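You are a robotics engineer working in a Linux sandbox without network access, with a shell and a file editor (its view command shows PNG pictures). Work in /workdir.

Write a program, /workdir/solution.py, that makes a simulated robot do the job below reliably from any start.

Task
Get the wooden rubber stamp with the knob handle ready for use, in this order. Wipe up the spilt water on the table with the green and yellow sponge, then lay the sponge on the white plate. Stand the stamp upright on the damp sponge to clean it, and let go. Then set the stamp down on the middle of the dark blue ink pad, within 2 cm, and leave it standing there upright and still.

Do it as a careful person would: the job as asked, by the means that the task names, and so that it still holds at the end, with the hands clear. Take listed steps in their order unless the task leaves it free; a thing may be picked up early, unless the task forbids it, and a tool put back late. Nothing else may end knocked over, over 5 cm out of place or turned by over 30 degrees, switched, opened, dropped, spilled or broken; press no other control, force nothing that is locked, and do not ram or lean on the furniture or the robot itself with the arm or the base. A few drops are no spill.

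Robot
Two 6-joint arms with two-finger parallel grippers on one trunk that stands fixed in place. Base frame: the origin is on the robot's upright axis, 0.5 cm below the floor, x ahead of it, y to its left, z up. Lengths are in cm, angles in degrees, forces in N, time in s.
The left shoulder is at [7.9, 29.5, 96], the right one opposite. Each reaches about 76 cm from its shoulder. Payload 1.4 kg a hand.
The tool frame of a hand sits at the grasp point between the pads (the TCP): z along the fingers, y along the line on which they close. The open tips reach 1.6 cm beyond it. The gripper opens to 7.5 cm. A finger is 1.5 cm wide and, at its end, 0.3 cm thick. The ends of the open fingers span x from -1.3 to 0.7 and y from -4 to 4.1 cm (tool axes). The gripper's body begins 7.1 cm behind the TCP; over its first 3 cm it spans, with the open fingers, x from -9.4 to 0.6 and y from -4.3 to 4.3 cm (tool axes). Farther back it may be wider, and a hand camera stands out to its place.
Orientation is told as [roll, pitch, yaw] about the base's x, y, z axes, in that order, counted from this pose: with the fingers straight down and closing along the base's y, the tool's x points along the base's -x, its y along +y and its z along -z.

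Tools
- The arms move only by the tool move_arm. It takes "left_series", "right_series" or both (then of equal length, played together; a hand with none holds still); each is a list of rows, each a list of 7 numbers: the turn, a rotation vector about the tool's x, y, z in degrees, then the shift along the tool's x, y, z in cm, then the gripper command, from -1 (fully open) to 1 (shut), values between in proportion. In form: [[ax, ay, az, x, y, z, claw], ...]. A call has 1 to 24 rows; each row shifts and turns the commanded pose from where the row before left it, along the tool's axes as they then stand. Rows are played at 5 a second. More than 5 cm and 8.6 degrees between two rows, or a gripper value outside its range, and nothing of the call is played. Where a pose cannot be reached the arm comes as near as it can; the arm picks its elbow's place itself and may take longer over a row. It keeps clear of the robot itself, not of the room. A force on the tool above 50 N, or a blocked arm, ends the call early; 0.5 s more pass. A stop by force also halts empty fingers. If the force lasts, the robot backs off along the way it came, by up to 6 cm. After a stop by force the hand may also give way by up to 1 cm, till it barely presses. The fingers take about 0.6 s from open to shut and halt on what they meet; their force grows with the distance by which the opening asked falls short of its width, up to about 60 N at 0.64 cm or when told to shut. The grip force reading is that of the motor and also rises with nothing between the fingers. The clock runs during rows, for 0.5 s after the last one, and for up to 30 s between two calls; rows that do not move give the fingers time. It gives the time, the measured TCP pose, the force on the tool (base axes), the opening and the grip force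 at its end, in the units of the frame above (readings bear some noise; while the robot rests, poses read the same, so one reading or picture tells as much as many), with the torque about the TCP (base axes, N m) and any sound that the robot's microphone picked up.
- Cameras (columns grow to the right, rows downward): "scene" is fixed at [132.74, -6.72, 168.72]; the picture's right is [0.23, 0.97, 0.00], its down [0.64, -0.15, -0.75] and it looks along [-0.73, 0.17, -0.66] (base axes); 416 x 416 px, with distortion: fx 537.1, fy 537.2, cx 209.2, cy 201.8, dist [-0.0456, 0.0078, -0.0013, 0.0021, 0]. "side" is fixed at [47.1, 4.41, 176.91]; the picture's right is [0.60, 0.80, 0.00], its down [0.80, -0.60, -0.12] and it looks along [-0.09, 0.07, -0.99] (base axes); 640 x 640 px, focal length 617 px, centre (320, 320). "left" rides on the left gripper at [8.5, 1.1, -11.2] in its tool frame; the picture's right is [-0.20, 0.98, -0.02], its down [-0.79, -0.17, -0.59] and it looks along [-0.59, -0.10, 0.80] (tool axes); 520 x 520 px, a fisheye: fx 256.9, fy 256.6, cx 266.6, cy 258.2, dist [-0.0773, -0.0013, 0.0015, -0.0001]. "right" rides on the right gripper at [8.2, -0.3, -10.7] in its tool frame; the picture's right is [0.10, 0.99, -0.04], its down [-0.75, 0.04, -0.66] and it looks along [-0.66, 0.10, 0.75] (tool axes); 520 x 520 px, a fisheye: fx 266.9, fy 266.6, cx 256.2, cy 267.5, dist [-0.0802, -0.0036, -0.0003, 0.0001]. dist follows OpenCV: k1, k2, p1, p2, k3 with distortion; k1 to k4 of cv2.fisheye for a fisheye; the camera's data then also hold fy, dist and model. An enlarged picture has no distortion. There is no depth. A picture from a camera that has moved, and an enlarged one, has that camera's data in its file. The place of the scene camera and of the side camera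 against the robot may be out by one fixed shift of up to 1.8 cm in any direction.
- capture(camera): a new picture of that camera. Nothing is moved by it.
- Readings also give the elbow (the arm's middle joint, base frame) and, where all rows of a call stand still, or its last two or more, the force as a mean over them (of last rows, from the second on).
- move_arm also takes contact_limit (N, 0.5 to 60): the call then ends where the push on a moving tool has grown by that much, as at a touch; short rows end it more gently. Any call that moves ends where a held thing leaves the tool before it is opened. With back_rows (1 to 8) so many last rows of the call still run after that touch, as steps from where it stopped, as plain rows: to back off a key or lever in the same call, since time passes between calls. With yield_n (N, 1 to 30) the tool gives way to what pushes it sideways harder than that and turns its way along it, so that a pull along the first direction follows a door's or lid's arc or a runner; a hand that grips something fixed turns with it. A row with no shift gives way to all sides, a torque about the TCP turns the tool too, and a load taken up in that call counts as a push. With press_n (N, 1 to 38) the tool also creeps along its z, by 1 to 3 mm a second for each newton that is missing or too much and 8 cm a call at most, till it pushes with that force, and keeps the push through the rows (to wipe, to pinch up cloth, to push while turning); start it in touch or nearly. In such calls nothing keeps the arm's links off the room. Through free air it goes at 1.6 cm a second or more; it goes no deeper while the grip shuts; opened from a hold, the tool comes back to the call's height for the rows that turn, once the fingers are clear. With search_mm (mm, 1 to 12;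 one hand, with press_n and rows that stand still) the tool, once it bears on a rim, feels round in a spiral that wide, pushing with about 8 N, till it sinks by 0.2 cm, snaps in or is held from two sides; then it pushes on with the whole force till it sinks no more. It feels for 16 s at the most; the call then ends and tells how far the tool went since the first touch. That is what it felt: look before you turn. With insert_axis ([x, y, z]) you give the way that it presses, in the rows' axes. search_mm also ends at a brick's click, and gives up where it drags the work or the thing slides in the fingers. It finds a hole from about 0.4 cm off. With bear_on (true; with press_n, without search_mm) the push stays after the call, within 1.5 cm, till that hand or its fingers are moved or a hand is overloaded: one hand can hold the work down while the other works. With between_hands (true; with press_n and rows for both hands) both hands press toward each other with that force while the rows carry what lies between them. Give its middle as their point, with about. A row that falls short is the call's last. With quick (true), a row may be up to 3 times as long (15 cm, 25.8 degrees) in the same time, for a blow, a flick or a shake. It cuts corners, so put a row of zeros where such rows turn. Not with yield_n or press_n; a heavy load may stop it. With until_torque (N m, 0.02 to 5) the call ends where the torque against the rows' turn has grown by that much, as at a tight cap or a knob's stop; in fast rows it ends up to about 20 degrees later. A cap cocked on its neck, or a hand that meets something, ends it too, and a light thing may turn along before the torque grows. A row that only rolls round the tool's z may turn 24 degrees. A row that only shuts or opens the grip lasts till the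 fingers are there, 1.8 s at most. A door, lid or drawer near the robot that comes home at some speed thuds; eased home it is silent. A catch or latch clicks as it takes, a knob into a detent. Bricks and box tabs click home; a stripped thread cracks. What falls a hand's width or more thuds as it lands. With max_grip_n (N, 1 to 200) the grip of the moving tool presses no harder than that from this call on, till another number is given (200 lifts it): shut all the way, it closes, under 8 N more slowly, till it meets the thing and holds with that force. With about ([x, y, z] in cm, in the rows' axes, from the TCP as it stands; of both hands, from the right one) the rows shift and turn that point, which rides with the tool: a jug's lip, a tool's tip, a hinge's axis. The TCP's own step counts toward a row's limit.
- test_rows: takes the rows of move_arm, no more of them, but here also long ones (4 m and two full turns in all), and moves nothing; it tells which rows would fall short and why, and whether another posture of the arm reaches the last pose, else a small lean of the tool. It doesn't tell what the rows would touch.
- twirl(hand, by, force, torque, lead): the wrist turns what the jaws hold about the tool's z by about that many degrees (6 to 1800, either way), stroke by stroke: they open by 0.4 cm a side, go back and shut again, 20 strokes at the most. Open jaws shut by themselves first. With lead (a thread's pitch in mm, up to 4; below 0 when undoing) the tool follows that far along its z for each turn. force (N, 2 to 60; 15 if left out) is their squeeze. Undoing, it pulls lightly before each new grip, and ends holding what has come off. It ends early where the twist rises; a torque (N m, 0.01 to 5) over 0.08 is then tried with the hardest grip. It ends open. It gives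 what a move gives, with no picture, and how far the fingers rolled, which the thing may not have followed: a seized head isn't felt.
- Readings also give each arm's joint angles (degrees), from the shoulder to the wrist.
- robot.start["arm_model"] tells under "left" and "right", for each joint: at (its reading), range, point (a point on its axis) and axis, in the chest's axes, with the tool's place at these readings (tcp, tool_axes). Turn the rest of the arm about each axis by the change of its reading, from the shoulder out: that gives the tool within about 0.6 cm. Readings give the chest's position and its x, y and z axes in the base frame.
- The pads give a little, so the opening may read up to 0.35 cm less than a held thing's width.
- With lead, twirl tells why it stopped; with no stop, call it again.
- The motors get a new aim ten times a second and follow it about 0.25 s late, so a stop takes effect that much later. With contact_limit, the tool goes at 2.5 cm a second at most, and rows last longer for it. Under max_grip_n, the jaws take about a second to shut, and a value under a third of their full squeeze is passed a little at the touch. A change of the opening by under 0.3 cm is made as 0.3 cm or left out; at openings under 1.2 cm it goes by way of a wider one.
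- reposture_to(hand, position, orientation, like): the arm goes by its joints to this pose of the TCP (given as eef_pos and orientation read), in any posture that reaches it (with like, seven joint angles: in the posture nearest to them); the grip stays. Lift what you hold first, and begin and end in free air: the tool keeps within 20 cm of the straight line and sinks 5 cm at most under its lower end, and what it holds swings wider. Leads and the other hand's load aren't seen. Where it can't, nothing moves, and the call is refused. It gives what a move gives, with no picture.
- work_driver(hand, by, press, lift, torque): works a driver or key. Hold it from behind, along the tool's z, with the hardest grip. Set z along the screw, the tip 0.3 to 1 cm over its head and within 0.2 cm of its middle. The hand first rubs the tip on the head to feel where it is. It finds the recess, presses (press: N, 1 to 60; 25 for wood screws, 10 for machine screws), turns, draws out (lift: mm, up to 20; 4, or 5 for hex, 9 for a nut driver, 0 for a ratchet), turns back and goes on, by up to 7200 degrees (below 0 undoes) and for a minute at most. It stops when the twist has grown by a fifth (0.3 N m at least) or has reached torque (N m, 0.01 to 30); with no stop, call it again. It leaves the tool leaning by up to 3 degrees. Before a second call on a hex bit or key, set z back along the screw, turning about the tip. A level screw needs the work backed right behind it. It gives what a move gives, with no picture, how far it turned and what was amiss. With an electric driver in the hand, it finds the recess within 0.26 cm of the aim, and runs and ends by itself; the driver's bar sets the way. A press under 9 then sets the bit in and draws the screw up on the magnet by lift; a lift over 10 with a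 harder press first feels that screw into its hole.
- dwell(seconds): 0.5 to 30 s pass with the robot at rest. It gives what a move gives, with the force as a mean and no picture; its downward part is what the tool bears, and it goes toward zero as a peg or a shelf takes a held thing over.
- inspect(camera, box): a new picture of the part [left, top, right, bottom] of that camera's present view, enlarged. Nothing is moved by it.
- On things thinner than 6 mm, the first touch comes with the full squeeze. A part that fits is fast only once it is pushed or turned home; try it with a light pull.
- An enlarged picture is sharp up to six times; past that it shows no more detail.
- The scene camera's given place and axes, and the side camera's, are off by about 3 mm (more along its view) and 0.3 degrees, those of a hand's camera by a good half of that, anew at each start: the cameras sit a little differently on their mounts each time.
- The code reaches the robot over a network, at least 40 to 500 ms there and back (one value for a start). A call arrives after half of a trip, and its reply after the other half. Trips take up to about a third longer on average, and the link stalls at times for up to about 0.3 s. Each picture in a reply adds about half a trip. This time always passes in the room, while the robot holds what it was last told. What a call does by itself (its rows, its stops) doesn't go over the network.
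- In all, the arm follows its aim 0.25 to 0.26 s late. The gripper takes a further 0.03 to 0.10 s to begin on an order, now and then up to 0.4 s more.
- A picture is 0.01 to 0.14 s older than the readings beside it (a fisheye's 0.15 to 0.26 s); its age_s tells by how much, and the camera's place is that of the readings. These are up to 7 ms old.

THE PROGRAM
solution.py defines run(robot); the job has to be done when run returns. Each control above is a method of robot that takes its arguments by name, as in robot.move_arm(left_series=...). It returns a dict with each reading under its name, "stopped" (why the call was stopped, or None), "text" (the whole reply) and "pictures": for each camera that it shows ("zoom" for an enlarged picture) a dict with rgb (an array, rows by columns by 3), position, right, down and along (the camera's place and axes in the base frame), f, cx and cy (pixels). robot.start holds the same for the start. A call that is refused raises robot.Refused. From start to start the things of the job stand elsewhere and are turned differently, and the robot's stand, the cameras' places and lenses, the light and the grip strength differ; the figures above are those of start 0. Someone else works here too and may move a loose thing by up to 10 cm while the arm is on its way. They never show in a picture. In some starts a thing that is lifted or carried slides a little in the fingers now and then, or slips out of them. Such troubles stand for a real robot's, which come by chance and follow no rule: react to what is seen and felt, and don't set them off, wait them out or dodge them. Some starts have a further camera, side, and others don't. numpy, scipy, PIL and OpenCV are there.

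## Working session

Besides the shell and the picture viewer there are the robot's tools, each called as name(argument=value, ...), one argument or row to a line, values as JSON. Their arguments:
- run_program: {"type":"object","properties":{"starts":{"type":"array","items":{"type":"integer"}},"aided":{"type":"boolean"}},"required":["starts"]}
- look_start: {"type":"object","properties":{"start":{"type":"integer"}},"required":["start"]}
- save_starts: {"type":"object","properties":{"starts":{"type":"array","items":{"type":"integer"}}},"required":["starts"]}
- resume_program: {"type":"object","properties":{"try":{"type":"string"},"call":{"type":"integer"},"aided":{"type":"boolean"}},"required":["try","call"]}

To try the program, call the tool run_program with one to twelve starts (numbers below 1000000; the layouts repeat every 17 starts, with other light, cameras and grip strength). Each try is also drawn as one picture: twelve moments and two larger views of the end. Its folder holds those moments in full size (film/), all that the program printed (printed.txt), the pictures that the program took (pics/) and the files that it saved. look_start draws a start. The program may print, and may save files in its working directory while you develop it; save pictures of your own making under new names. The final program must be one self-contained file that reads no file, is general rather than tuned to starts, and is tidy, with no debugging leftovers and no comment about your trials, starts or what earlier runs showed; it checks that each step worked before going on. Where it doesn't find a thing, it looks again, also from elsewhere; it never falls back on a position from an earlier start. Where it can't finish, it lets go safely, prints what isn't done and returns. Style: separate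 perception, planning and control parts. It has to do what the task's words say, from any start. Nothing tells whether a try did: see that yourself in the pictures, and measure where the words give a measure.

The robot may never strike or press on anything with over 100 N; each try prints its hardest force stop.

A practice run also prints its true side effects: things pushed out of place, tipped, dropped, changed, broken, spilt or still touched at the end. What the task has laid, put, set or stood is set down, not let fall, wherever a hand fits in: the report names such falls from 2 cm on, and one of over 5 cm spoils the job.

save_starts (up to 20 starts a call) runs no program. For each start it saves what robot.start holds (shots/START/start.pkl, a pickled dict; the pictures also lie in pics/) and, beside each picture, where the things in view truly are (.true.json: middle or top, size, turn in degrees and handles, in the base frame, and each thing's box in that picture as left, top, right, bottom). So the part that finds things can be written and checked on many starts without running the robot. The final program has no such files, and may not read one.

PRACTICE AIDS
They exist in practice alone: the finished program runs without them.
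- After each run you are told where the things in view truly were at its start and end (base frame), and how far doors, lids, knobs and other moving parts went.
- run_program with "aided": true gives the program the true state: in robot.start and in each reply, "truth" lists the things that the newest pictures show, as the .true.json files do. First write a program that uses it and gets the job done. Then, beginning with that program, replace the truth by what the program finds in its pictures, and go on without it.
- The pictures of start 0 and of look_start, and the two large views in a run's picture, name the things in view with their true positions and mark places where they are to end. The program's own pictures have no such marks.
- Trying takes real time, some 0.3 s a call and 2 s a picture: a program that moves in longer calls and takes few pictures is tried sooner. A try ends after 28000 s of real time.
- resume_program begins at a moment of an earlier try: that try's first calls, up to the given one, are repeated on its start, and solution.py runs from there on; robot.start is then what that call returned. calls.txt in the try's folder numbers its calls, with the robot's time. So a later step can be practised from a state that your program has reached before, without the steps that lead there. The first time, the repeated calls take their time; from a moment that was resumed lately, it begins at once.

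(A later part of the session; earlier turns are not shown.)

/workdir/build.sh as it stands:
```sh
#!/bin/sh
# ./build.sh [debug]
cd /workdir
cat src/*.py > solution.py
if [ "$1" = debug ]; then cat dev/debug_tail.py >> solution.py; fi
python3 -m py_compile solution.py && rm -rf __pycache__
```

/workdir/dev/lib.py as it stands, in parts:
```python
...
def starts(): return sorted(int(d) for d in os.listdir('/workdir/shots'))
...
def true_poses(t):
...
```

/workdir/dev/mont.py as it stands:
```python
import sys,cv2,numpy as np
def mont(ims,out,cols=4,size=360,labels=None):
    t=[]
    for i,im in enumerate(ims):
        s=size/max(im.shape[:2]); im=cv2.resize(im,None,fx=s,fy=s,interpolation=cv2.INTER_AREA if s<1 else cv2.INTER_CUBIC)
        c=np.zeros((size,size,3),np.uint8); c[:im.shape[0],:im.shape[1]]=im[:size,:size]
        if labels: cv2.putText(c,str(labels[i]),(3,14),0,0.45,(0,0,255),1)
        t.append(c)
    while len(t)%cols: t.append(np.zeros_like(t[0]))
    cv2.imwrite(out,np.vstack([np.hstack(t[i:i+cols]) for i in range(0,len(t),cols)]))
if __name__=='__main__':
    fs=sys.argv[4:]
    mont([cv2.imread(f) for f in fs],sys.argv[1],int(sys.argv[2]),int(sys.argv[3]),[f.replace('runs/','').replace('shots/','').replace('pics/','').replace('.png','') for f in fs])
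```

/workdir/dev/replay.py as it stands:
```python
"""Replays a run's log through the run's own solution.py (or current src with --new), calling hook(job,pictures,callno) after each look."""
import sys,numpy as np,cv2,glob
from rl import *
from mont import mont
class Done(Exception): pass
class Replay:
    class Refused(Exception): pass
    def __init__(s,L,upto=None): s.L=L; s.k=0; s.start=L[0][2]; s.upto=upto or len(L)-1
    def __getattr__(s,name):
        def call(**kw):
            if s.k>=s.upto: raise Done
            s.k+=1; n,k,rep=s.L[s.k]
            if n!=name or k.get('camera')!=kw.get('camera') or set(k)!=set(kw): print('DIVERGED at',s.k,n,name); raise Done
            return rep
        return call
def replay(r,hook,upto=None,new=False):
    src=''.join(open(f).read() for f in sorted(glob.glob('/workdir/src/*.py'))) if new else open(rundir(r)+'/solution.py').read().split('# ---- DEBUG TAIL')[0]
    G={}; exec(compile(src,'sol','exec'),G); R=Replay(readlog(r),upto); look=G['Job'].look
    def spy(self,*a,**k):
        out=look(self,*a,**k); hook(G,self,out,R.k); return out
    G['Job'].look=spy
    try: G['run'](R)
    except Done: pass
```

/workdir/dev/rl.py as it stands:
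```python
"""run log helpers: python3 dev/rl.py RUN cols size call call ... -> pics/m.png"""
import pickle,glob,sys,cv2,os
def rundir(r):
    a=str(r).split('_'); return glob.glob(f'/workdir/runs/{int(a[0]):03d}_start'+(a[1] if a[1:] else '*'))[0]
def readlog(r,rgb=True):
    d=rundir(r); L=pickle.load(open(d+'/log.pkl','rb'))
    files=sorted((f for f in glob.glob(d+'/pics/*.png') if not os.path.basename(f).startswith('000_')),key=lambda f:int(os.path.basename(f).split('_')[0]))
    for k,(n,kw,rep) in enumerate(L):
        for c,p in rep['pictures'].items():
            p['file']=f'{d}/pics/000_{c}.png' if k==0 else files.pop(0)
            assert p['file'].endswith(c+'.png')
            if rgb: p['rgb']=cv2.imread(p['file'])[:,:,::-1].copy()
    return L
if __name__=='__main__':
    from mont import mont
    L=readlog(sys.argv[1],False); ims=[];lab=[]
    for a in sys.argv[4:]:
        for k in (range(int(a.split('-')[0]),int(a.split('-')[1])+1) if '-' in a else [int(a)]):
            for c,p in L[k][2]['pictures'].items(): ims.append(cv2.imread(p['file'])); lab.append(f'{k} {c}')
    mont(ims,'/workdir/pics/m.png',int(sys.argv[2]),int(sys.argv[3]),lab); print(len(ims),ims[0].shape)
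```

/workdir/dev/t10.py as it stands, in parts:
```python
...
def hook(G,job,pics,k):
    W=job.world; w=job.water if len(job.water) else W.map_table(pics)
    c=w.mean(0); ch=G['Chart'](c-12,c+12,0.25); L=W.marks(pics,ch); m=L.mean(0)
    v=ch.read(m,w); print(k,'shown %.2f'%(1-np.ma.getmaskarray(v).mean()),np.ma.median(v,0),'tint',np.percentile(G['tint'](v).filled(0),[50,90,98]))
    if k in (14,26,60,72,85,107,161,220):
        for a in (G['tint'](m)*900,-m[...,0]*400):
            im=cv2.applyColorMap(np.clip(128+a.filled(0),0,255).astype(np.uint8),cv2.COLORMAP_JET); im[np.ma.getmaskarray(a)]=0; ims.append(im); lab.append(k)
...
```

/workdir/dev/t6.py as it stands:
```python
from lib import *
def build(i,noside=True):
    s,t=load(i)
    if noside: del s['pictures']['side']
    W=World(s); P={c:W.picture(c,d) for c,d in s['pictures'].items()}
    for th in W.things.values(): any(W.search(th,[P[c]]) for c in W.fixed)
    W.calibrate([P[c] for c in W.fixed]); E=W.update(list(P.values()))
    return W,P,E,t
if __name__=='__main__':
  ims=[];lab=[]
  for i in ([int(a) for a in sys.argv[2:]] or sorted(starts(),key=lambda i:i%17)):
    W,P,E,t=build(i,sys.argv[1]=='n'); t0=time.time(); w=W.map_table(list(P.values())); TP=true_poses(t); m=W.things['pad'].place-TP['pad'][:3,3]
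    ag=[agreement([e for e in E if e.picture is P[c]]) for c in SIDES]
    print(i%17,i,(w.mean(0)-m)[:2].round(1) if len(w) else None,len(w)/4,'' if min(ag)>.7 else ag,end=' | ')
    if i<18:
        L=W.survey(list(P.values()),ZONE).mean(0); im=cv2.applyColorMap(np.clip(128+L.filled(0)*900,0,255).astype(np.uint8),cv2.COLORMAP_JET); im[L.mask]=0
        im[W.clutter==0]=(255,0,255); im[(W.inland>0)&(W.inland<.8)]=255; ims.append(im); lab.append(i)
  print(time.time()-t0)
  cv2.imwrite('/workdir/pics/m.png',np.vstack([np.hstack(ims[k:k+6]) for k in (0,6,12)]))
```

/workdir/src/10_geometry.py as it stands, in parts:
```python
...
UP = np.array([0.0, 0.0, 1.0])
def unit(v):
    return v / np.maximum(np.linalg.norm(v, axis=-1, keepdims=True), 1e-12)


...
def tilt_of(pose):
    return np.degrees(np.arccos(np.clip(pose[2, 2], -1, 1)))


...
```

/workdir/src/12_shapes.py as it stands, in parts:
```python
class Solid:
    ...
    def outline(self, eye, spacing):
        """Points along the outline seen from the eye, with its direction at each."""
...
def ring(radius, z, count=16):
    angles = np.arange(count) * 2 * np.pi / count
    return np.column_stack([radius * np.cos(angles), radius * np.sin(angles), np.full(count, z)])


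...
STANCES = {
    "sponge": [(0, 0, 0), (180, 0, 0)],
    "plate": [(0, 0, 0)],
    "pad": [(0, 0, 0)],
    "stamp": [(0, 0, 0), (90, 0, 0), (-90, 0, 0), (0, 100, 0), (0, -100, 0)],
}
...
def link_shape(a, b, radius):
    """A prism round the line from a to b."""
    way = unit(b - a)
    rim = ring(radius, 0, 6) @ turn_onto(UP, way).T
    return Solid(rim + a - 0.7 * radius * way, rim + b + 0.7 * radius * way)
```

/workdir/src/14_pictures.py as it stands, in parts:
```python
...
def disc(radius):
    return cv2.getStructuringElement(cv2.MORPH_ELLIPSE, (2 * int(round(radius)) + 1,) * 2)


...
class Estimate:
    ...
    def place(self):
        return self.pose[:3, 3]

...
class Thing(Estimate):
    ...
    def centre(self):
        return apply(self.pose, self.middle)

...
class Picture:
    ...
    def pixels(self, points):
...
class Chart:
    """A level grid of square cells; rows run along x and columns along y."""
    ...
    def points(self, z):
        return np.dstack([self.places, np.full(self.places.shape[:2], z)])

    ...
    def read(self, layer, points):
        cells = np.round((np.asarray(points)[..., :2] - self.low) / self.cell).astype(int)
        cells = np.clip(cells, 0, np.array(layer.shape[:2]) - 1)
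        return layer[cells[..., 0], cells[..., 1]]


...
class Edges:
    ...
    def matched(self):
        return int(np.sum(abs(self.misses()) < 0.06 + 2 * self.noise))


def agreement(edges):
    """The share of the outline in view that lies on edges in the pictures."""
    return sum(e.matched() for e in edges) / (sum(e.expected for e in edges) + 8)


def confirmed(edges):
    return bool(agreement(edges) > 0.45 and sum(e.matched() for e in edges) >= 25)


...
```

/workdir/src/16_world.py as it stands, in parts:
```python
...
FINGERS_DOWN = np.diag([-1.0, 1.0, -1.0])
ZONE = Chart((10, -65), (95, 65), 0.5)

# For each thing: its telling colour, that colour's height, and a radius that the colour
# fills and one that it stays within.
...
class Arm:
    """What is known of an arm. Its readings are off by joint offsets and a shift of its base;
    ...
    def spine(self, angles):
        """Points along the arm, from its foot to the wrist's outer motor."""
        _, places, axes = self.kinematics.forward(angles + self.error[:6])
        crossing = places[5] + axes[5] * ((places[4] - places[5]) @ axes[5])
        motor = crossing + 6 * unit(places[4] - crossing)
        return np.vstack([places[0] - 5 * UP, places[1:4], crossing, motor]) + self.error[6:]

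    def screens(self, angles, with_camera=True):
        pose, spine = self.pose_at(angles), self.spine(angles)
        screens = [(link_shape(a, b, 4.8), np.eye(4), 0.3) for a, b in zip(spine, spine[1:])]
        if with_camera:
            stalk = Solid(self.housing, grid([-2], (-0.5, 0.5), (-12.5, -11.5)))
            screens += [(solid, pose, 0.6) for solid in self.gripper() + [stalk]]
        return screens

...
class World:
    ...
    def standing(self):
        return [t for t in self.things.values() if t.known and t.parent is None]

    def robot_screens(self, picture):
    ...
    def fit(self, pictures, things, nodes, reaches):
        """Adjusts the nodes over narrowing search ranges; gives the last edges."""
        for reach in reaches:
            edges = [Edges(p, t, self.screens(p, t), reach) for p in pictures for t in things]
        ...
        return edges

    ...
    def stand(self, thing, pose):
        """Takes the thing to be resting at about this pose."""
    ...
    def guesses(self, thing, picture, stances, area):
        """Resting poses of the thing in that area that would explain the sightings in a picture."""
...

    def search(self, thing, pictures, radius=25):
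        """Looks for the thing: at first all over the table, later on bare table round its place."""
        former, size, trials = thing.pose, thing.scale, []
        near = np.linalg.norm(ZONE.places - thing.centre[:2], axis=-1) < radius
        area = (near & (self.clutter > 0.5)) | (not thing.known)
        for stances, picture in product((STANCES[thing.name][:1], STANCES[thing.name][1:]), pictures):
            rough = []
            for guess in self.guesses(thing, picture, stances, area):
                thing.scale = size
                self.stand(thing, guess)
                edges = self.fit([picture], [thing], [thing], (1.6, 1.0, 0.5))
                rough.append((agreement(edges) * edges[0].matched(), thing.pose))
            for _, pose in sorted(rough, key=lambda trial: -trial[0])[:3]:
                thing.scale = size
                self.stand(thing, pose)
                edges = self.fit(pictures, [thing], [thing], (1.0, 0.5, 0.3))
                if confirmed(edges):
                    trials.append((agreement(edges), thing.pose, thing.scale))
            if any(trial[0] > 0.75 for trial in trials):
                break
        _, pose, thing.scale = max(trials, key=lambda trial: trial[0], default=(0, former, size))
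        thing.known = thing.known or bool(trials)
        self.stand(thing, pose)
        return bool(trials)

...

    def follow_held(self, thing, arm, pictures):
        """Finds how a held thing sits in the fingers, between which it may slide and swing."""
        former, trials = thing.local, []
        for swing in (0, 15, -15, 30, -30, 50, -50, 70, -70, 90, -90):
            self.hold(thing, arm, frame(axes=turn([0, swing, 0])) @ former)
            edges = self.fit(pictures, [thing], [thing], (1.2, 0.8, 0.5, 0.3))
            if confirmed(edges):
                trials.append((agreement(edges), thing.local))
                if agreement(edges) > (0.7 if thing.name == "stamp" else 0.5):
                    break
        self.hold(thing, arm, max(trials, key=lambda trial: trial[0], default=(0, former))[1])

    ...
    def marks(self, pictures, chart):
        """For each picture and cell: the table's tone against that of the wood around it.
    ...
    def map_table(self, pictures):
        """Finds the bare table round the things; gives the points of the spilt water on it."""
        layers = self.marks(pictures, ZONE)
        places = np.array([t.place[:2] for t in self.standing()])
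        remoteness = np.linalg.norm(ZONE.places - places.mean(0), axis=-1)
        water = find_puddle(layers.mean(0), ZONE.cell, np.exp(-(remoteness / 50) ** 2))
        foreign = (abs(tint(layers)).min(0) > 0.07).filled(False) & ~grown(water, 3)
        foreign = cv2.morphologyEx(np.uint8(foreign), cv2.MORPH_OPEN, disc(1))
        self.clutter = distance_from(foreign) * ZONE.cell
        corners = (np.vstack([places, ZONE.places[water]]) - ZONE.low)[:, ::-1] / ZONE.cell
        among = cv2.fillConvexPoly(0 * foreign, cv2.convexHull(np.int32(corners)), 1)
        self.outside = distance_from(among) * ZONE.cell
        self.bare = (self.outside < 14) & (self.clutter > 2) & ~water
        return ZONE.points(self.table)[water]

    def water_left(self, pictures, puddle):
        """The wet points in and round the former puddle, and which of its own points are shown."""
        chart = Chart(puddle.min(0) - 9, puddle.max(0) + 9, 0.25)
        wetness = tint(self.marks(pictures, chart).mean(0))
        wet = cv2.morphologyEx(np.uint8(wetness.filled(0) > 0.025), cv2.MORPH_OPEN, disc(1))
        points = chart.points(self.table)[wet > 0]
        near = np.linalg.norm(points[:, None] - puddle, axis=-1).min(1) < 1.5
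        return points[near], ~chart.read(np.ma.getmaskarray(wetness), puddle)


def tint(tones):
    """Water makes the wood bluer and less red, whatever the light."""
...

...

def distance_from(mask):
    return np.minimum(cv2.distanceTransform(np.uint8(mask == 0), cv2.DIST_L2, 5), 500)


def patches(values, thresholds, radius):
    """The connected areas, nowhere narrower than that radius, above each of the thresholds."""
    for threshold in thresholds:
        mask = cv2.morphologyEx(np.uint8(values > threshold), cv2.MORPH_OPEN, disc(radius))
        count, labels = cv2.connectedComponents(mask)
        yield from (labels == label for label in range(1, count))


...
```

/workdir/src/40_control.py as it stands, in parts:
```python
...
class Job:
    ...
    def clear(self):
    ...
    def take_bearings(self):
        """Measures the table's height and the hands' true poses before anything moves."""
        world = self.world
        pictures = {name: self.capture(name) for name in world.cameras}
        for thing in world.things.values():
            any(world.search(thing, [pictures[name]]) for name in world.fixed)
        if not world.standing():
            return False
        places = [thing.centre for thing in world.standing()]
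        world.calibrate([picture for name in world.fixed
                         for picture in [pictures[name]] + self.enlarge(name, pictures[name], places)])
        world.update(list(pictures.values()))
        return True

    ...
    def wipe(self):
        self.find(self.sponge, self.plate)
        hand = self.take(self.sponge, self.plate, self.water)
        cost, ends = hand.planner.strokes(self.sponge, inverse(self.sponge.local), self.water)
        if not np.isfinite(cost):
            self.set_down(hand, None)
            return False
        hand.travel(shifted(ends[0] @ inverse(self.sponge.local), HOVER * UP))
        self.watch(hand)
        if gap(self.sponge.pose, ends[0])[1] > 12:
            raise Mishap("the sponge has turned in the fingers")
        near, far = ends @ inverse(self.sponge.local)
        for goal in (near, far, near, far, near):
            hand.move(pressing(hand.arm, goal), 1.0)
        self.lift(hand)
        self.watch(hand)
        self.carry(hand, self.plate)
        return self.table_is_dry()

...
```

```bash
cd /workdir && python3 - <<'E'
def sub(f,a,b):
    s=open(f).read(); assert s.count(a)==1,(f,a,s.count(a)); open(f,'w').write(s.replace(a,b))
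f='src/16_world.py'
s=open(f).read()
a=s.index('    def search(self'); b=s.index('    def follow_held(')
s=s[:a]+'''    def search(self, thing, pictures, area, least=0):
        """Looks for a pose of the thing in that area with more than the least agreement."""
        former, size, trials = thing.pose, thing.scale, []
        proper, *others = STANCES[thing.name]
        for stances, picture in product(([proper], others), pictures):
            rough = []
            for guess in self.guesses(thing, picture, stances, area):
                thing.scale = size
                self.stand(thing, guess)
                edges = self.fit([picture], [thing], [thing], (1.6, 1.0, 0.5))
                rough.append((agreement(edges) * edges[0].matched(), thing.pose))
            for _, pose in sorted(rough, key=lambda trial: -trial[0])[:3]:
                thing.scale = size
                self.stand(thing, pose)
                edges = self.fit(pictures, [thing], [thing], (1.0, 0.5, 0.3))
                if confirmed(edges) and agreement(edges) > least:
                    trials.append((agreement(edges), thing.pose, thing.scale))
            if any(trial[0] > 0.75 for trial in trials):
                break
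        _, pose, thing.scale = max(trials, key=lambda trial: trial[0], default=(0, former, size))
        thing.known = thing.known or bool(trials)
        self.stand(thing, pose)
        return bool(trials)

    def follow(self, thing, pictures):
        """Finds a standing thing: where it was, or else round there, or at first anywhere."""
        if not thing.known:
            self.search(thing, pictures, ANYWHERE)
            return
        former = thing.pose
        distance = np.linalg.norm(ZONE.places - thing.centre[:2], axis=-1)
        self.stand(thing, former)
        edges = self.fit(pictures, [thing], [thing], (0.8, 0.4, 0.3))
        if not confirmed(edges):
            self.stand(thing, former)
            self.search(thing, pictures, distance < np.where(self.clutter > 0.5, 25, 13))
        elif agreement(edges) < 0.65:
            self.search(thing, pictures, distance < 8, agreement(edges))

'''+s[b:]
s=s.replace('''ZONE = Chart((10, -65), (95, 65), 0.5)
''','''ZONE = Chart((10, -65), (95, 65), 0.5)
ANYWHERE = np.ones(ZONE.places.shape[:2], bool)
''')
open(f,'w').write(s)
sub('src/40_control.py','any(world.search(thing, [pictures[name]]) for','any(world.search(thing, [pictures[name]], ANYWHERE) for')
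sub('dev/t6.py','W.search(th,[P[c]])','W.search(th,[P[c]],ANYWHERE)')
E
cd dev; cat > t15.py <<'E'
from t6 import *
from multiprocessing import Pool
def f(i):
    W,P,E,t=build(i,True); out=[]; TP=true_poses(t); low=[]
    for n,th in W.things.items():
        pose,sc=th.pose,th.scale; ag=agreement(W.fit([P['scene']],[th],[],(0.3,)))
        if ag<.75 or np.linalg.norm((pose-TP[n])[:2,3])>2.5: low.append(f'{n} true {ag:.2f} d{np.linalg.norm((pose-TP[n])[:2,3]):.1f}')
        area=np.linalg.norm(ZONE.places-th.centre[:2],axis=-1)>8
        for tag,pics in (('scene',[P['scene']]),('all',list(P.values()))):
            if W.search(th,pics,area):
                E=W.fit(pics,[th],[],(0.3,)); out.append(f'{n} {tag} {agreement(E):.2f} {th.place[:2].round()} tilt {tilt_of(th.pose):.0f} z {th.lowest-W.table:.1f}')
            th.scale=sc; W.stand(th,pose)
    return i,low,out,[TP[n][:2,3] for n in TP]
if __name__=='__main__':
    allp=[]
    for i,low,out,p in Pool(2).imap(f,sorted(starts(),key=lambda i:i%17)):
        allp.append(p)
        if low or out: print(i%17,i,low,out,flush=True)
    print(np.min(allp,0),np.max(allp,0))
E
time OMP_NUM_THREADS=1 python3 t15.py
```

```text
0 17 [] ['stamp scene 0.73 [ 9. 52.] tilt 0 z 0.0', 'stamp all 0.73 [ 9. 52.] tilt 0 z 0.0']
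0 34 [] ['stamp scene 0.71 [12. 51.] tilt 100 z 0.1', 'stamp all 0.71 [12. 51.] tilt 100 z 0.1']
1 1 [] ['stamp scene 0.47 [26. 60.] tilt 100 z -1.2']
1 35 [] ['stamp scene 0.59 [20. 50.] tilt 83 z -0.2', 'stamp all 0.52 [17. 51.] tilt 0 z 0.0']
2 2 [] ['stamp scene 0.63 [18. 49.] tilt 93 z 0.4', 'stamp all 0.62 [18. 49.] tilt 93 z 0.4']
2 19 [] ['stamp scene 0.75 [19. 48.] tilt 97 z -1.3', 'stamp all 0.49 [20. 49.] tilt 87 z -0.4']
2 36 [] ['stamp scene 0.64 [27. 59.] tilt 91 z -0.7']
3 20 [] ['stamp scene 0.47 [31. 56.] tilt 87 z 0.3']
3 37 [] ['stamp scene 0.63 [31. 58.] tilt 102 z -1.2']
4 4 [] ['stamp scene 0.54 [34. 64.] tilt 113 z -2.4', 'stamp all 0.54 [34. 64.] tilt 113 z -2.4']
4 21 [] ['plate all 0.52 [96. 38.] tilt 0 z 0.0', 'stamp scene 0.56 [18. 63.] tilt 0 z 0.0', 'stamp all 0.56 [18. 63.] tilt 0 z 0.0']
4 38 [] ['stamp scene 0.68 [16. 61.] tilt 102 z -1.3', 'stamp all 0.68 [16. 61.] tilt 102 z -1.3']
5 22 [] ['stamp scene 0.54 [19. 53.] tilt 110 z -1.9']
5 39 [] ['stamp scene 0.52 [17. 53.] tilt 73 z -0.3', 'stamp all 0.49 [10. 60.] tilt 95 z -1.0']
6 6 [] ['stamp all 0.84 [ 94. -48.] tilt 78 z -0.4']
6 23 [] ['stamp scene 0.66 [26. 60.] tilt 0 z 0.0', 'stamp all 0.78 [ 94. -46.] tilt 103 z -1.2']
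6 40 [] ['stamp scene 0.53 [15. 47.] tilt 106 z -0.1']
7 7 [] ['stamp scene 0.64 [17. 51.] tilt 72 z -0.5', 'stamp all 0.88 [ 94. -45.] tilt 105 z -1.7']
7 24 ['stamp true 0.50 d40.9'] ['stamp scene 0.51 [27. 55.] tilt 104 z -1.5', 'stamp all 0.96 [31.  8.] tilt 0 z 0.0']
7 41 [] ['stamp scene 0.61 [23. 54.] tilt 98 z -0.0', 'stamp all 0.78 [ 92. -48.] tilt 80 z -0.5']
7 900004 [] ['stamp scene 0.70 [18. 47.] tilt 95 z -0.5', 'stamp all 0.77 [ 93. -47.] tilt 85 z -0.5']
8 8 [] ['stamp scene 0.52 [26. 57.] tilt 97 z -0.1', 'stamp all 0.52 [26. 57.] tilt 97 z -0.1']
8 25 [] ['stamp scene 0.46 [18. 49.] tilt 95 z -0.0', 'stamp all 0.46 [18. 49.] tilt 95 z -0.0']
8 42 [] ['stamp scene 0.55 [20. 54.] tilt 87 z 0.3']
9 43 [] ['stamp scene 0.66 [27. 54.] tilt 97 z -0.9', 'stamp all 0.66 [27. 54.] tilt 97 z -0.9']
9 900006 [] ['stamp scene 0.63 [24. 52.] tilt 68 z -0.4', 'stamp all 0.63 [24. 52.] tilt 68 z -0.4']
10 10 [] ['stamp scene 0.65 [19. 53.] tilt 92 z 0.2', 'stamp all 0.63 [19. 53.] tilt 92 z 0.2']
10 27 [] ['stamp all 0.76 [ 94. -42.] tilt 79 z -0.4']
10 44 [] ['stamp all 0.49 [ 96. -62.] tilt 92 z 0.6']
10 900007 [] ['stamp scene 0.45 [12. 65.] tilt 93 z -0.4', 'stamp all 0.45 [12. 65.] tilt 93 z -0.4']
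11 11 [] ['stamp scene 0.54 [16. 52.] tilt 109 z -1.8', 'stamp all 0.81 [ 93. -42.] tilt 101 z -1.0']
11 28 [] ['stamp all 0.84 [ 95. -41.] tilt 77 z -0.2']
11 45 [] ['stamp scene 0.52 [17. 52.] tilt 120 z -1.1', 'stamp all 0.43 [17. 52.] tilt 120 z -1.1']
12 46 [] ['stamp scene 0.58 [19. 55.] tilt 85 z 0.3']
13 13 [] ['stamp all 0.71 [17. 51.] tilt 81 z 0.3']
13 30 [] ['stamp scene 0.59 [22. 51.] tilt 73 z 0.1', 'stamp all 0.53 [24. 50.] tilt 88 z 0.1']
14 31 [] ['stamp scene 0.54 [13. 51.] tilt 83 z 0.2']
14 500001 [] ['stamp scene 0.53 [22. 58.] tilt 91 z 0.1', 'stamp all 0.53 [22. 58.] tilt 91 z 0.1']
15 15 [] ['stamp scene 0.70 [ 23. -67.] tilt 79 z -0.7', 'stamp all 0.70 [ 23. -67.] tilt 79 z -0.7']
15 32 [] ['stamp scene 0.69 [  9. -60.] tilt 76 z -0.4', 'stamp all 0.69 [  9. -60.] tilt 76 z -0.4']
15 49 ['plate true 0.76 d2.9', 'pad true 0.88 d2.7', 'sponge true 0.91 d2.5', 'stamp true 0.92 d2.5'] ['stamp scene 0.46 [ 22. -64.] tilt 103 z -1.5', 'stamp all 0.46 [ 22. -64.] tilt 103 z -1.5']
15 66 [] ['stamp scene 0.72 [ 14. -60.] tilt 77 z -1.1', 'stamp all 0.72 [ 14. -60.] tilt 77 z -1.1']
15 83 [] ['stamp scene 0.56 [90. 33.] tilt 112 z -2.2', 'stamp all 0.56 [90. 33.] tilt 112 z -2.2']
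15 500002 ['plate true 0.70 d1.4'] ['stamp scene 0.72 [ 21. -65.] tilt 103 z -1.4', 'stamp all 0.72 [ 21. -65.] tilt 103 z -1.4']
16 33 [] ['stamp scene 0.76 [22. 50.] tilt 91 z 0.3']
16 50 [] ['stamp scene 0.73 [19. 51.] tilt 100 z -0.0']
16 500003 [] ['stamp scene 0.49 [25. 56.] tilt 108 z -1.9']
[[ 27.4  -8. ]
 [ 21.9 -23.7]
 [ 47.  -17.4]
 [ 29.8  -9. ]] [[54.9 16.4]
 [66.9  4.4]
 [71.1 30.2]
 [69.5 31.1]]
real	2m3.135s
user	4m0.227s
sys	0m1.177s
```

```bash
cd /workdir && python3 - <<'E'
def sub(f,a,b,n=1):
    s=open(f).read(); assert s.count(a)>=1 and (n==0 or s.count(a)==n),(f,a,s.count(a)); open(f,'w').write(s.replace(a,b))
f='src/16_world.py'
sub(f,'ANYWHERE = np.ones(ZONE.places.shape[:2], bool)','WORK_AREA = np.linalg.norm(ZONE.places - (50, 0), axis=-1) < 47  # in front of the robot')
sub(f,'ANYWHERE','WORK_AREA'); sub('src/40_control.py','ANYWHERE','WORK_AREA'); sub('dev/t6.py','ANYWHERE','WORK_AREA')
sub(f,'''self.search(thing, pictures, distance < np.where(self.clutter > 0.5, 25, 13))''','''self.search(thing, pictures, distance < np.where(WORK_AREA & (self.clutter > 0), 25, 13))''')
sub('src/40_control.py','''        if not world.standing():
            return False''','''        if not world.standing():
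            self.clear()
            return False''')
E
cd dev; cat > t16.py <<'E'
import sys,numpy as np,io,contextlib
from replay import *
from multiprocessing import Pool
def f(r):
    out=[]; ims=[]
    def hook(G,job,pics,k):
        fr=sys._getframe(1); names=[]
        while fr: names.append(fr.f_code.co_name); fr=fr.f_back
        if 'table_is_dry' not in names: 
            if out and 'wipe' not in names: raise Done
            return
        W=job.world; puddle=job.puddle
        chart = G['Chart'](puddle.min(0) - 9, puddle.max(0) + 9, 0.25)
        wetness = G['tint'](W.marks(pics, chart).mean(0))
        wet = cv2.morphologyEx(np.uint8(wetness.filled(0) > 0.025), cv2.MORPH_OPEN, G['disc'](1))
        d=np.linalg.norm(chart.points(W.table)[:,:,None]-puddle,axis=-1).min(-1)
        out.append((k,[int((wet*(d<x)).sum()) for x in (1.5,3,4)]))
        im=cv2.applyColorMap(np.clip(128+wetness.filled(0)*2000,0,255).astype(np.uint8),cv2.COLORMAP_JET); im[np.ma.getmaskarray(wetness)]=0; im[abs(d-1.5)<.13]=255
        ims.append((f'{r} {k}',im))
        if len(out)>1: raise Done
    with contextlib.redirect_stdout(io.StringIO()): replay(r,hook)
    return r,out,ims
if __name__=='__main__':
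    A=[]
    for r,o,ims in Pool(2).imap(f,sys.argv[1:]): print(r,o); A+=ims
    mont([a[1] for a in A],'/workdir/pics/m.png',6,220,[a[0] for a in A])
E
OMP_NUM_THREADS=1 python3 t16.py 9_4 9_5 9_6 9_8 9_9 9_10 9_11 9_12 9_13 9_14 9_15 9_16
```

```text
9_4 [(48, [0, 0, 0])]
9_5 [(70, [0, 0, 0])]
9_6 [(47, [21, 75, 204]), (66, [0, 40, 173])]
9_8 [(87, [0, 0, 0])]
9_9 [(70, [131, 183, 218]), (96, [89, 125, 149])]
9_10 [(50, [0, 0, 0])]
9_11 [(49, [0, 0, 0])]
9_12 [(50, [0, 0, 0])]
9_13 [(70, [261, 344, 410]), (97, [245, 334, 398])]
9_14 [(68, [0, 0, 0])]
9_15 [(48, [0, 0, 0]), (54, [0, 0, 0])]
9_16 [(66, [0, 0, 0])]
```

View /workdir/pics/m.png

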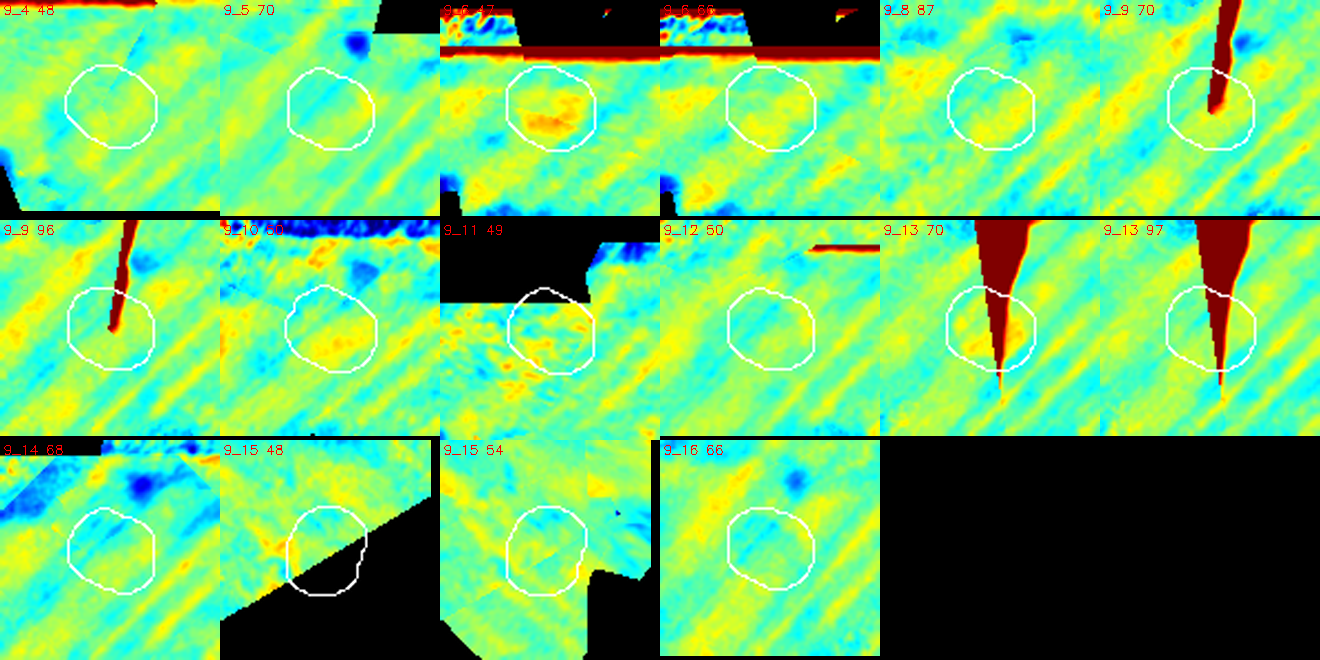

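```bash
cd /workdir/dev && cat > t17.py <<'E'
import sys,numpy as np,io,contextlib
from replay import *
ims=[];lab=[]
for a in sys.argv[1:]:
    r,K=a.split(':'); K=int(K)
    def hook(G,job,pics,k):
        if k!=K: return
        W=job.world; puddle=job.puddle
        chart = G['Chart'](puddle.min(0) - 9, puddle.max(0) + 9, 0.25)
        L=W.marks(pics,chart)
        for p,l in zip(pics,L):
            w=G['tint'](l); print(r,p.rgb.shape,'shown %.2f'%(1-np.ma.getmaskarray(w).mean()),'max',w.max(), 'light at max',l[...,0].ravel()[w.argmax()])
            if np.ma.getmaskarray(w).all() or w[30:70,30:70].max() is np.ma.masked or w[30:70,30:70].max()<0.06: continue
            im=cv2.resize(p.rgb[:,:,::-1].astype(np.uint8),None,fx=2,fy=2)
            def dots(P,c):
                for u in p.pixels(P): cv2.circle(im,tuple(int(v*2) for v in np.clip(u,-3000,3000)),2,c,-1)
            for s,T,m in W.robot_screens(p): dots(G['apply'](T,s.outline(G['apply'](G['inverse'](T),p.eye),0.5)[0]),(255,255,0))
            dots(puddle[::3],(0,0,255)); ims.append(im); lab.append(a)
    replay(r,hook,K)
mont(ims,'/workdir/pics/m.png',2,700,lab)
E
python3 t17.py 9_13:70 9_9:70
```

```text
9_13 (416, 416, 3) shown 0.50 max 0.25088567 light at max -1.0558221
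9_13 (416, 416, 3) shown 0.49 max 0.2527983 light at max 0.37960416
9_13 (640, 640, 3) shown 1.00 max 0.03212779 light at max 0.045189425
9_13 (640, 640, 3) shown 0.83 max 0.024981692 light at max -0.024504146
9_13 (520, 520, 3) shown 0.95 max 0.028786704 light at max 0.043510754
9_13 (520, 520, 3) shown 0.00 max -- light at max --
9_9 (416, 416, 3) shown 0.47 max 0.28174093 light at max 0.5179546
9_9 (416, 416, 3) shown 0.44 max 0.28082076 light at max 0.48173434
9_9 (640, 640, 3) shown 1.00 max 0.028857904 light at max 0.04216811
9_9 (640, 640, 3) shown 0.82 max 0.026027992 light at max 0.05270467
9_9 (520, 520, 3) shown 0.98 max 0.032178354 light at max 0.02163447
9_9 (520, 520, 3) shown 0.00 max -- light at max --
```

View /workdir/pics/m.png

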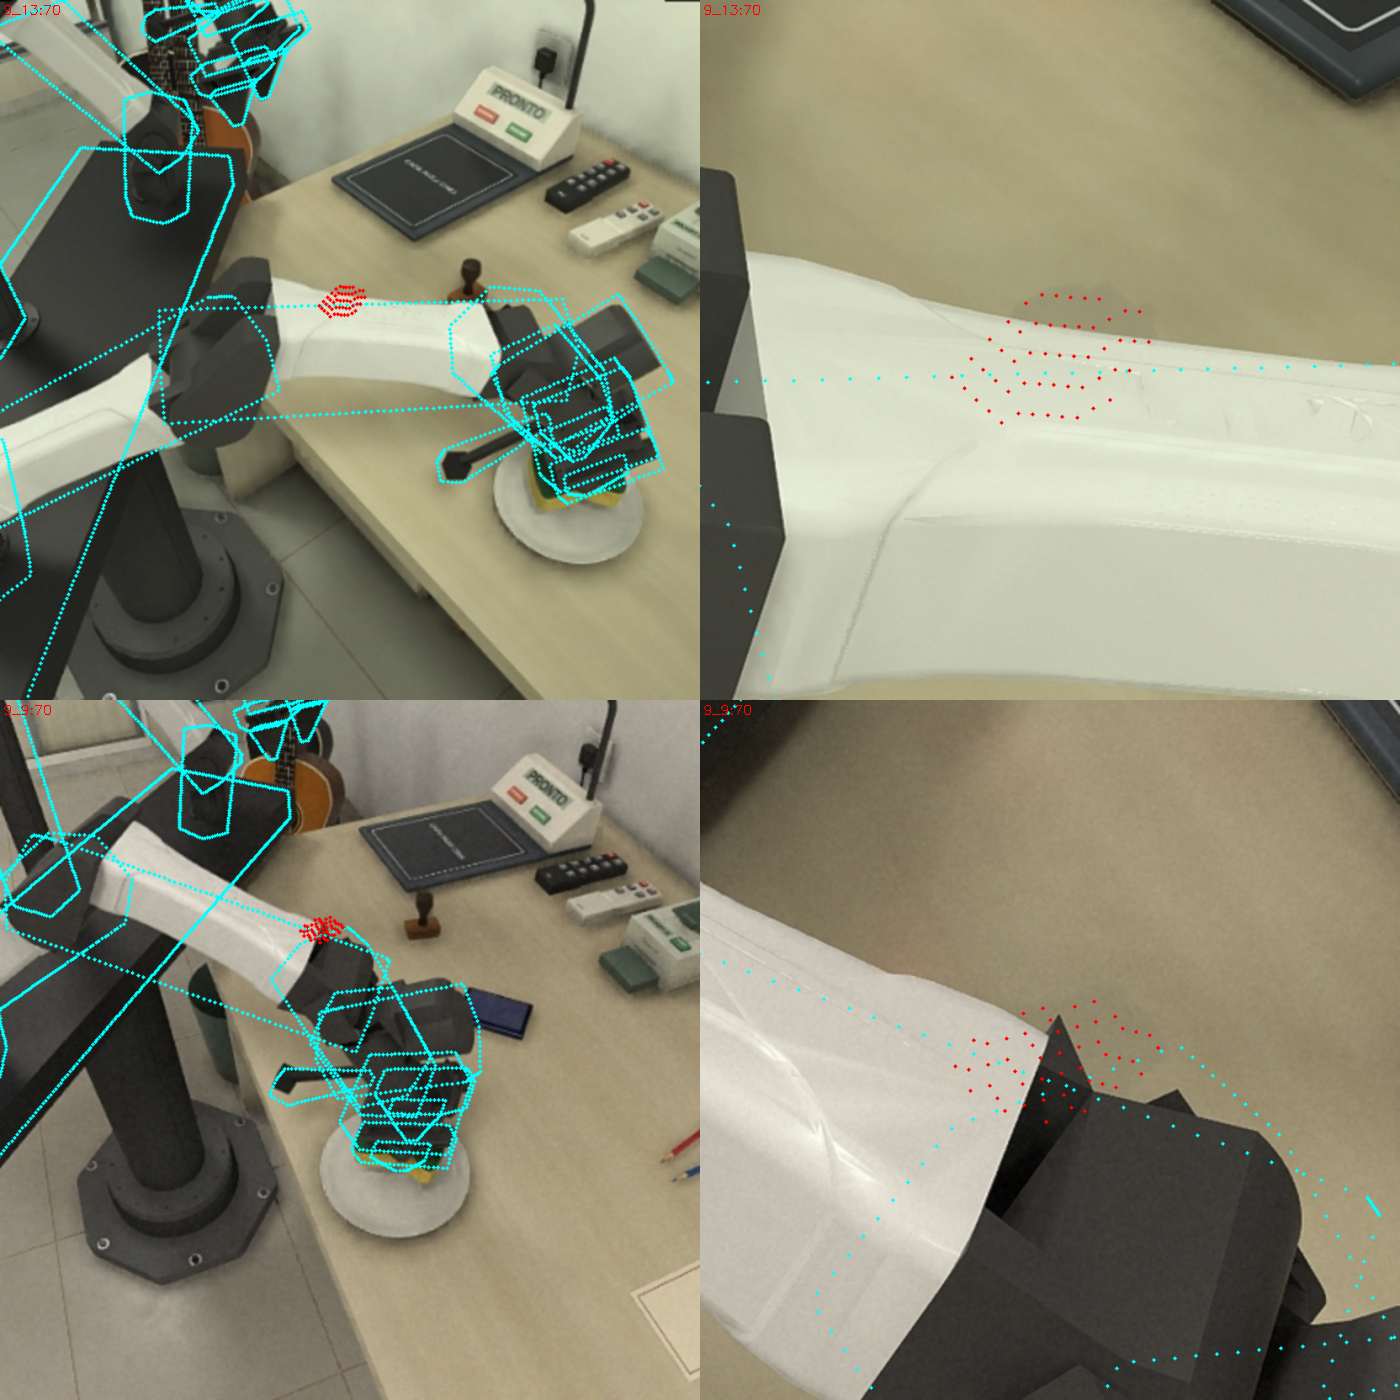

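```bash
cd /workdir && python3 - <<'E'
def sub(f,a,b,n=1):
    s=open(f).read(); assert s.count(a)>=1 and (n==0 or s.count(a)==n),(f,a,s.count(a)); open(f,'w').write(s.replace(a,b))
f='src/16_world.py'
sub(f,'''        return np.vstack([places[0] - 5 * UP, places[1:4], crossing, motor]) + self.error[6:]
''','''        crank = places[2] + 4.5 * unit(np.cross(places[3] - places[2], axes[1]))
        points = [places[0] - 5 * UP, places[1], places[2], crank, places[3], crossing, motor]
        return np.array(points) + self.error[6:]
''')
sub(f,'link_shape(a, b, 4.8)','link_shape(a, b, 5.3)')
sub('src/12_shapes.py','ring(radius, 0, 6) @','ring(radius, 0, 8) @')
sub(f,'''        wetness = tint(self.marks(pictures, chart).mean(0))
        wet = cv2.morphologyEx(np.uint8(wetness.filled(0) > 0.025), cv2.MORPH_OPEN, disc(1))
        points = chart.points(self.table)[wet > 0]
        near = np.linalg.norm(points[:, None] - puddle, axis=-1).min(1) < 1.5
        return points[near], ~chart.read(np.ma.getmaskarray(wetness), puddle)
''','''        tints = tint(self.marks(pictures, chart))
        wet = (tints.mean(0) > 0.025) & (tints.min(0) > 0.01)
        points = chart.points(self.table)[opened(wet.filled(False), 1)]
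        near = np.linalg.norm(points[:, None] - puddle, axis=-1).min(1) < 1.5
        return points[near], ~chart.read(np.ma.getmaskarray(wet), puddle)
''')
sub(f,'''def distance_from(mask):''','''def opened(mask, radius):
    """The mask without its parts that are narrower than that radius."""
    return cv2.morphologyEx(np.uint8(mask), cv2.MORPH_OPEN, disc(radius)) > 0


def distance_from(mask):''')
sub(f,'''        mask = cv2.morphologyEx(np.uint8(values > threshold), cv2.MORPH_OPEN, disc(radius))
        count, labels = cv2.connectedComponents(mask)
''','''        count, labels = cv2.connectedComponents(np.uint8(opened(values > threshold, radius)))
''')
sub(f,'''        foreign = cv2.morphologyEx(np.uint8(foreign), cv2.MORPH_OPEN, disc(1))
        self.clutter = distance_from(foreign) * ZONE.cell
''','''        self.clutter = distance_from(opened(foreign, 1)) * ZONE.cell
''')
sub(f,'cv2.fillConvexPoly(0 * foreign,','cv2.fillConvexPoly(np.zeros(water.shape, np.uint8),')
E
cd dev; cat > t18.py <<'E'
import sys,numpy as np
from replay import *
import lib
ims=[];lab=[]
for a in sys.argv[1:]:
    r,K=a.split(':'); K=int(K)
    def hook(G,job,pics,k):
        if k!=K: return
        W=job.world; G['Arm'].spine=lib.Arm.spine; G['Arm'].screens=lib.Arm.screens; W.cover={}
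        for p in (pics[0],pics[-1]):
            im=cv2.resize(p.rgb[:,:,::-1].astype(np.uint8),None,fx=2,fy=2)
            for s,T,m in W.robot_screens(p):
                if s.distance(G['apply'](G['inverse'](T),p.eye))<m+1: print('eye close to a screen',s.distance(G['apply'](G['inverse'](T),p.eye)))
                for u in p.pixels(G['apply'](T,s.outline(G['apply'](G['inverse'](T),p.eye),0.5)[0])): cv2.circle(im,tuple(int(v*2) for v in np.clip(u,-3000,3000)),2,(255,255,0),-1)
            ims.append(im); lab.append(a)
    replay(r,hook,K)
mont(ims,'/workdir/pics/m.png',4,420,lab)
E
python3 t18.py 9_13:70 9_9:70 9_15:103 9_6:47
```

```text
(no output)
```

View /workdir/pics/m.png

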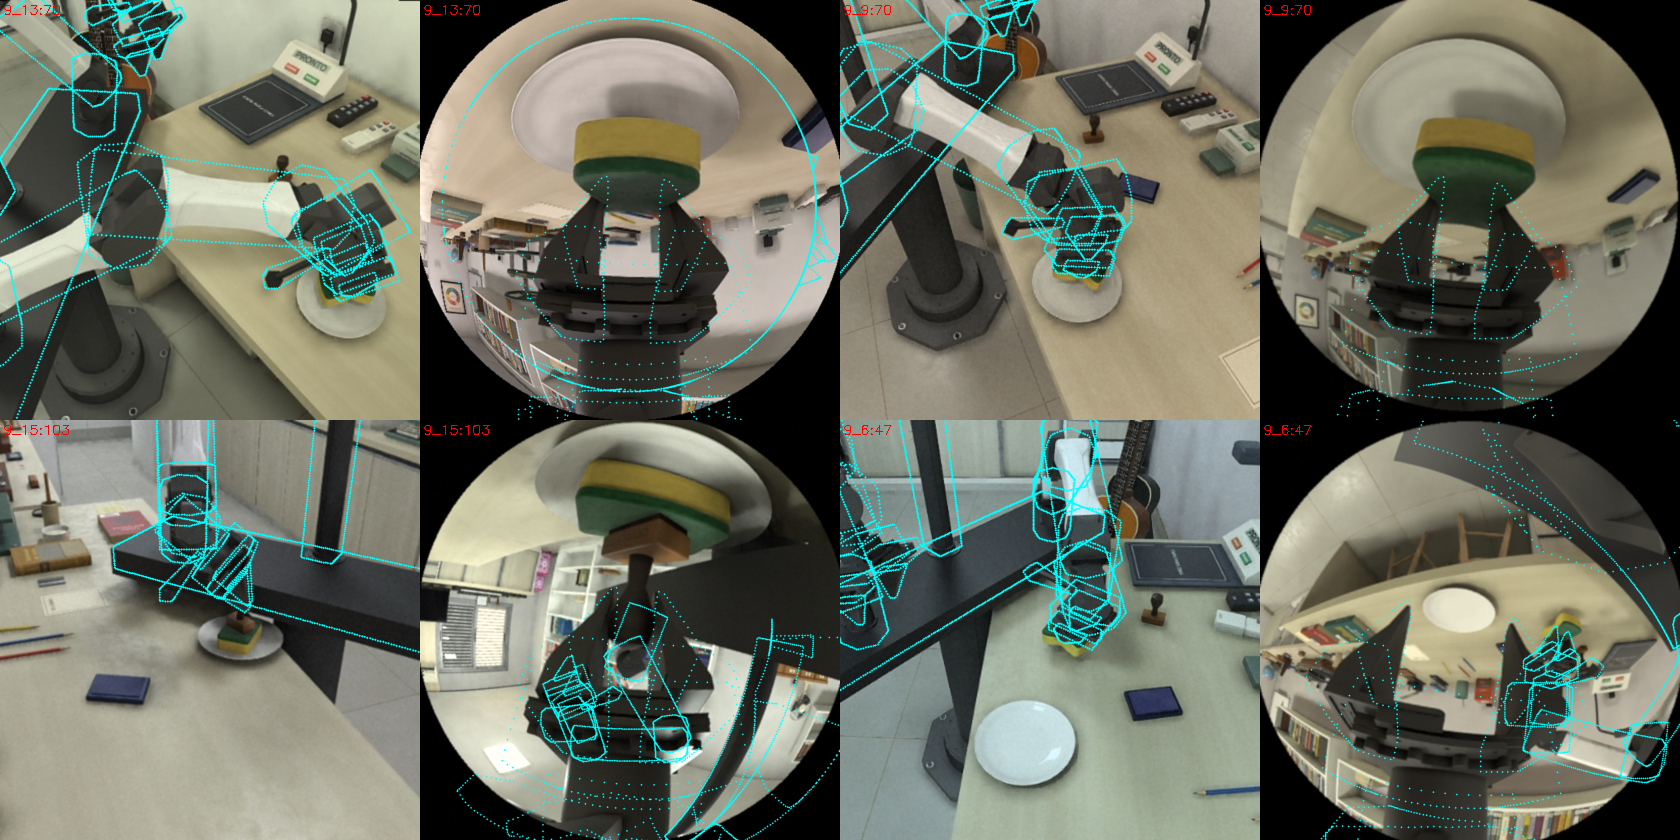

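```bash
cd /workdir/dev && export OMP_NUM_THREADS=1; (python3 sim.py plain 1 > /tmp/a.txt 2>&1 &) ; cat t7.py | head -20; python3 t7.py n 2>&1 | tail -12 | cut -c1-2500; sleep 20; cut -c1-170 /tmp/a.txt
```

```text
from t6 import *
PUD={0:(27.1,21.7),1:(30.1,21.2),2:(31,20.2),3:(32.6,18.6),4:(30.9,21.9),5:(28.2,22.5),6:(24.2,16.4),7:(26,18),8:(28.6,18.8),9:(32.5,18),10:(26.3,20.6),11:(23.4,19.2),12:(27.5,22.9),13:(35.6,19.2),14:(26.2,20.9),15:(59,19),16:(32,19)}
t0=time.time()
for i in starts():
    W,P,E,t=build(i,sys.argv[1]=='n'); w=W.map_table(list(P.values()))
    d=np.linalg.norm(w.mean(0)[:2]-PUD[i%17]) if len(w) else -1
    print(i,'%.1f'%d,len(w)//4,end=' | ')
print(time.time()-t0)
0 0.7 36 | 1 1.1 32 | 2 1.4 32 | 3 0.7 37 | 4 1.1 32 | 5 1.8 33 | 6 1.5 37 | 7 1.4 34 | 8 1.4 37 | 9 0.9 38 | 10 1.1 35 | 11 0.8 42 | 12 0.7 34 | 13 1.8 39 | 14 0.5 36 | 15 3.2 36 | 16 0.8 34 | 17 0.9 37 | 18 1.0 34 | 19 1.1 32 | 20 1.2 35 | 21 1.3 39 | 22 1.7 35 | 23 1.1 36 | 24 1.4 35 | 25 1.2 36 | 26 1.7 35 | 27 1.0 35 | 28 1.2 36 | 29 1.0 33 | 30 1.1 34 | 31 1.4 38 | 32 1.3 38 | 33 1.4 42 | 34 0.7 41 | 35 1.3 33 | 36 0.7 38 | 37 0.7 35 | 38 0.8 32 | 39 1.5 32 | 40 1.3 38 | 41 1.1 38 | 42 0.7 32 | 43 0.7 39 | 44 1.4 35 | 45 2.0 33 | 46 0.6 35 | 47 1.2 35 | 48 0.9 29 | 49 3.0 33 | 50 1.4 38 | 66 2.9 32 | 83 1.8 30 | 500001 1.7 35 | 500002 2.0 30 | 500003 1.0 37 | 900004 1.9 36 | 900005 1.2 37 | 900006 0.8 36 | 900007 1.1 34 | 89.2392303943634
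0 l+spo10 -10@0.0 l+spo45 -45@0.6 l+sta50 -50@3.8 l+sta50 -50@1.4 | room 0.6 top 7 calls 74 cpu 10 | ok
1 r+spo28 -28@0.6 r+sta55 -55@3.8 l+sta65 -65@1.4 | room 1.5 top 7 calls 63 cpu 8 | ok
2 r+spo28 -28@0.6 l+sta20 -20@0.0 r+sta30 -30@3.8 l+sta65 -65@1.4 | room 1.3 top 6 calls 76 cpu 10 | ok
3 r+spo28 -28@0.6 l+sta60 -60@3.8 l+sta60 -60@1.4 | room 1.4 top 6 calls 63 cpu 8 | ok
4 l+spo0 -0@0.0 r+spo28 -28@0.6 l+sta20 -20@0.0 r+sta30 -30@3.8 r+sta60 -60@1.4 | room 1.2 top 6 calls 91 cpu 10 | ok
5 r+spo35 -35@0.6 l+sta60 -60@3.8 l+sta60 -60@1.4 | room 1.7 top 6 calls 62 cpu 8 | ok
6 l+spo0 -0@0.0 r+spo10 -10@0.6 r+sta50 -50@3.8 r+sta45 -45@1.4 | room 1.4 top 7 calls 76 cpu 9 | ok
7 r+spo40 -40@0.6 r+sta10 -10@3.8 l+sta50 -50@1.4 | room -0.1 top 6 calls 62 cpu 8 | ok
8 r+spo20 -20@0.6 l+sta45 -45@3.8 r+sta45 -45@1.4 | room 1.3 top 6 calls 59 cpu 7 | ok
9 r+spo28 -28@0.6 r+sta60 -60@3.8 r+sta65 -65@1.4 | room 1.4 top 6 calls 63 cpu 8 | ok
```

```bash
cd /workdir && ./build.sh debug && sleep 45; tail -7 /tmp/a.txt | cut -c1-170
```

```text
8 r+spo20 -20@0.6 l+sta45 -45@3.8 r+sta45 -45@1.4 | room 1.3 top 6 calls 59 cpu 7 | ok
9 r+spo28 -28@0.6 r+sta60 -60@3.8 r+sta65 -65@1.4 | room 1.4 top 6 calls 63 cpu 8 | ok
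10 r+spo28 -28@0.6 r+sta38 -38@3.8 l+sta55 -55@1.4 | room 1.2 top 6 calls 62 cpu 8 | ok
11 l+spo0 -0@0.0 r+spo20 -20@0.6 r+sta38 -38@3.8 r+sta38 -38@1.4 | room 1.1 top 6 calls 74 cpu 9 | ok
12 r+spo35 -35@0.6 l+sta55 -55@3.8 l+sta55 -55@1.4 | room 1.7 top 7 calls 63 cpu 7 | ok
13 r+spo40 -40@0.6 r+sta60 -60@3.8 r+sta50 -50@1.4 | room 1.2 top 6 calls 60 cpu 7 | ok
14 r+spo35 -35@0.6 r+sta38 -38@3.8 l+sta55 -55@1.4 | room 1.2 top 6 calls 60 cpu 8 | ok
```

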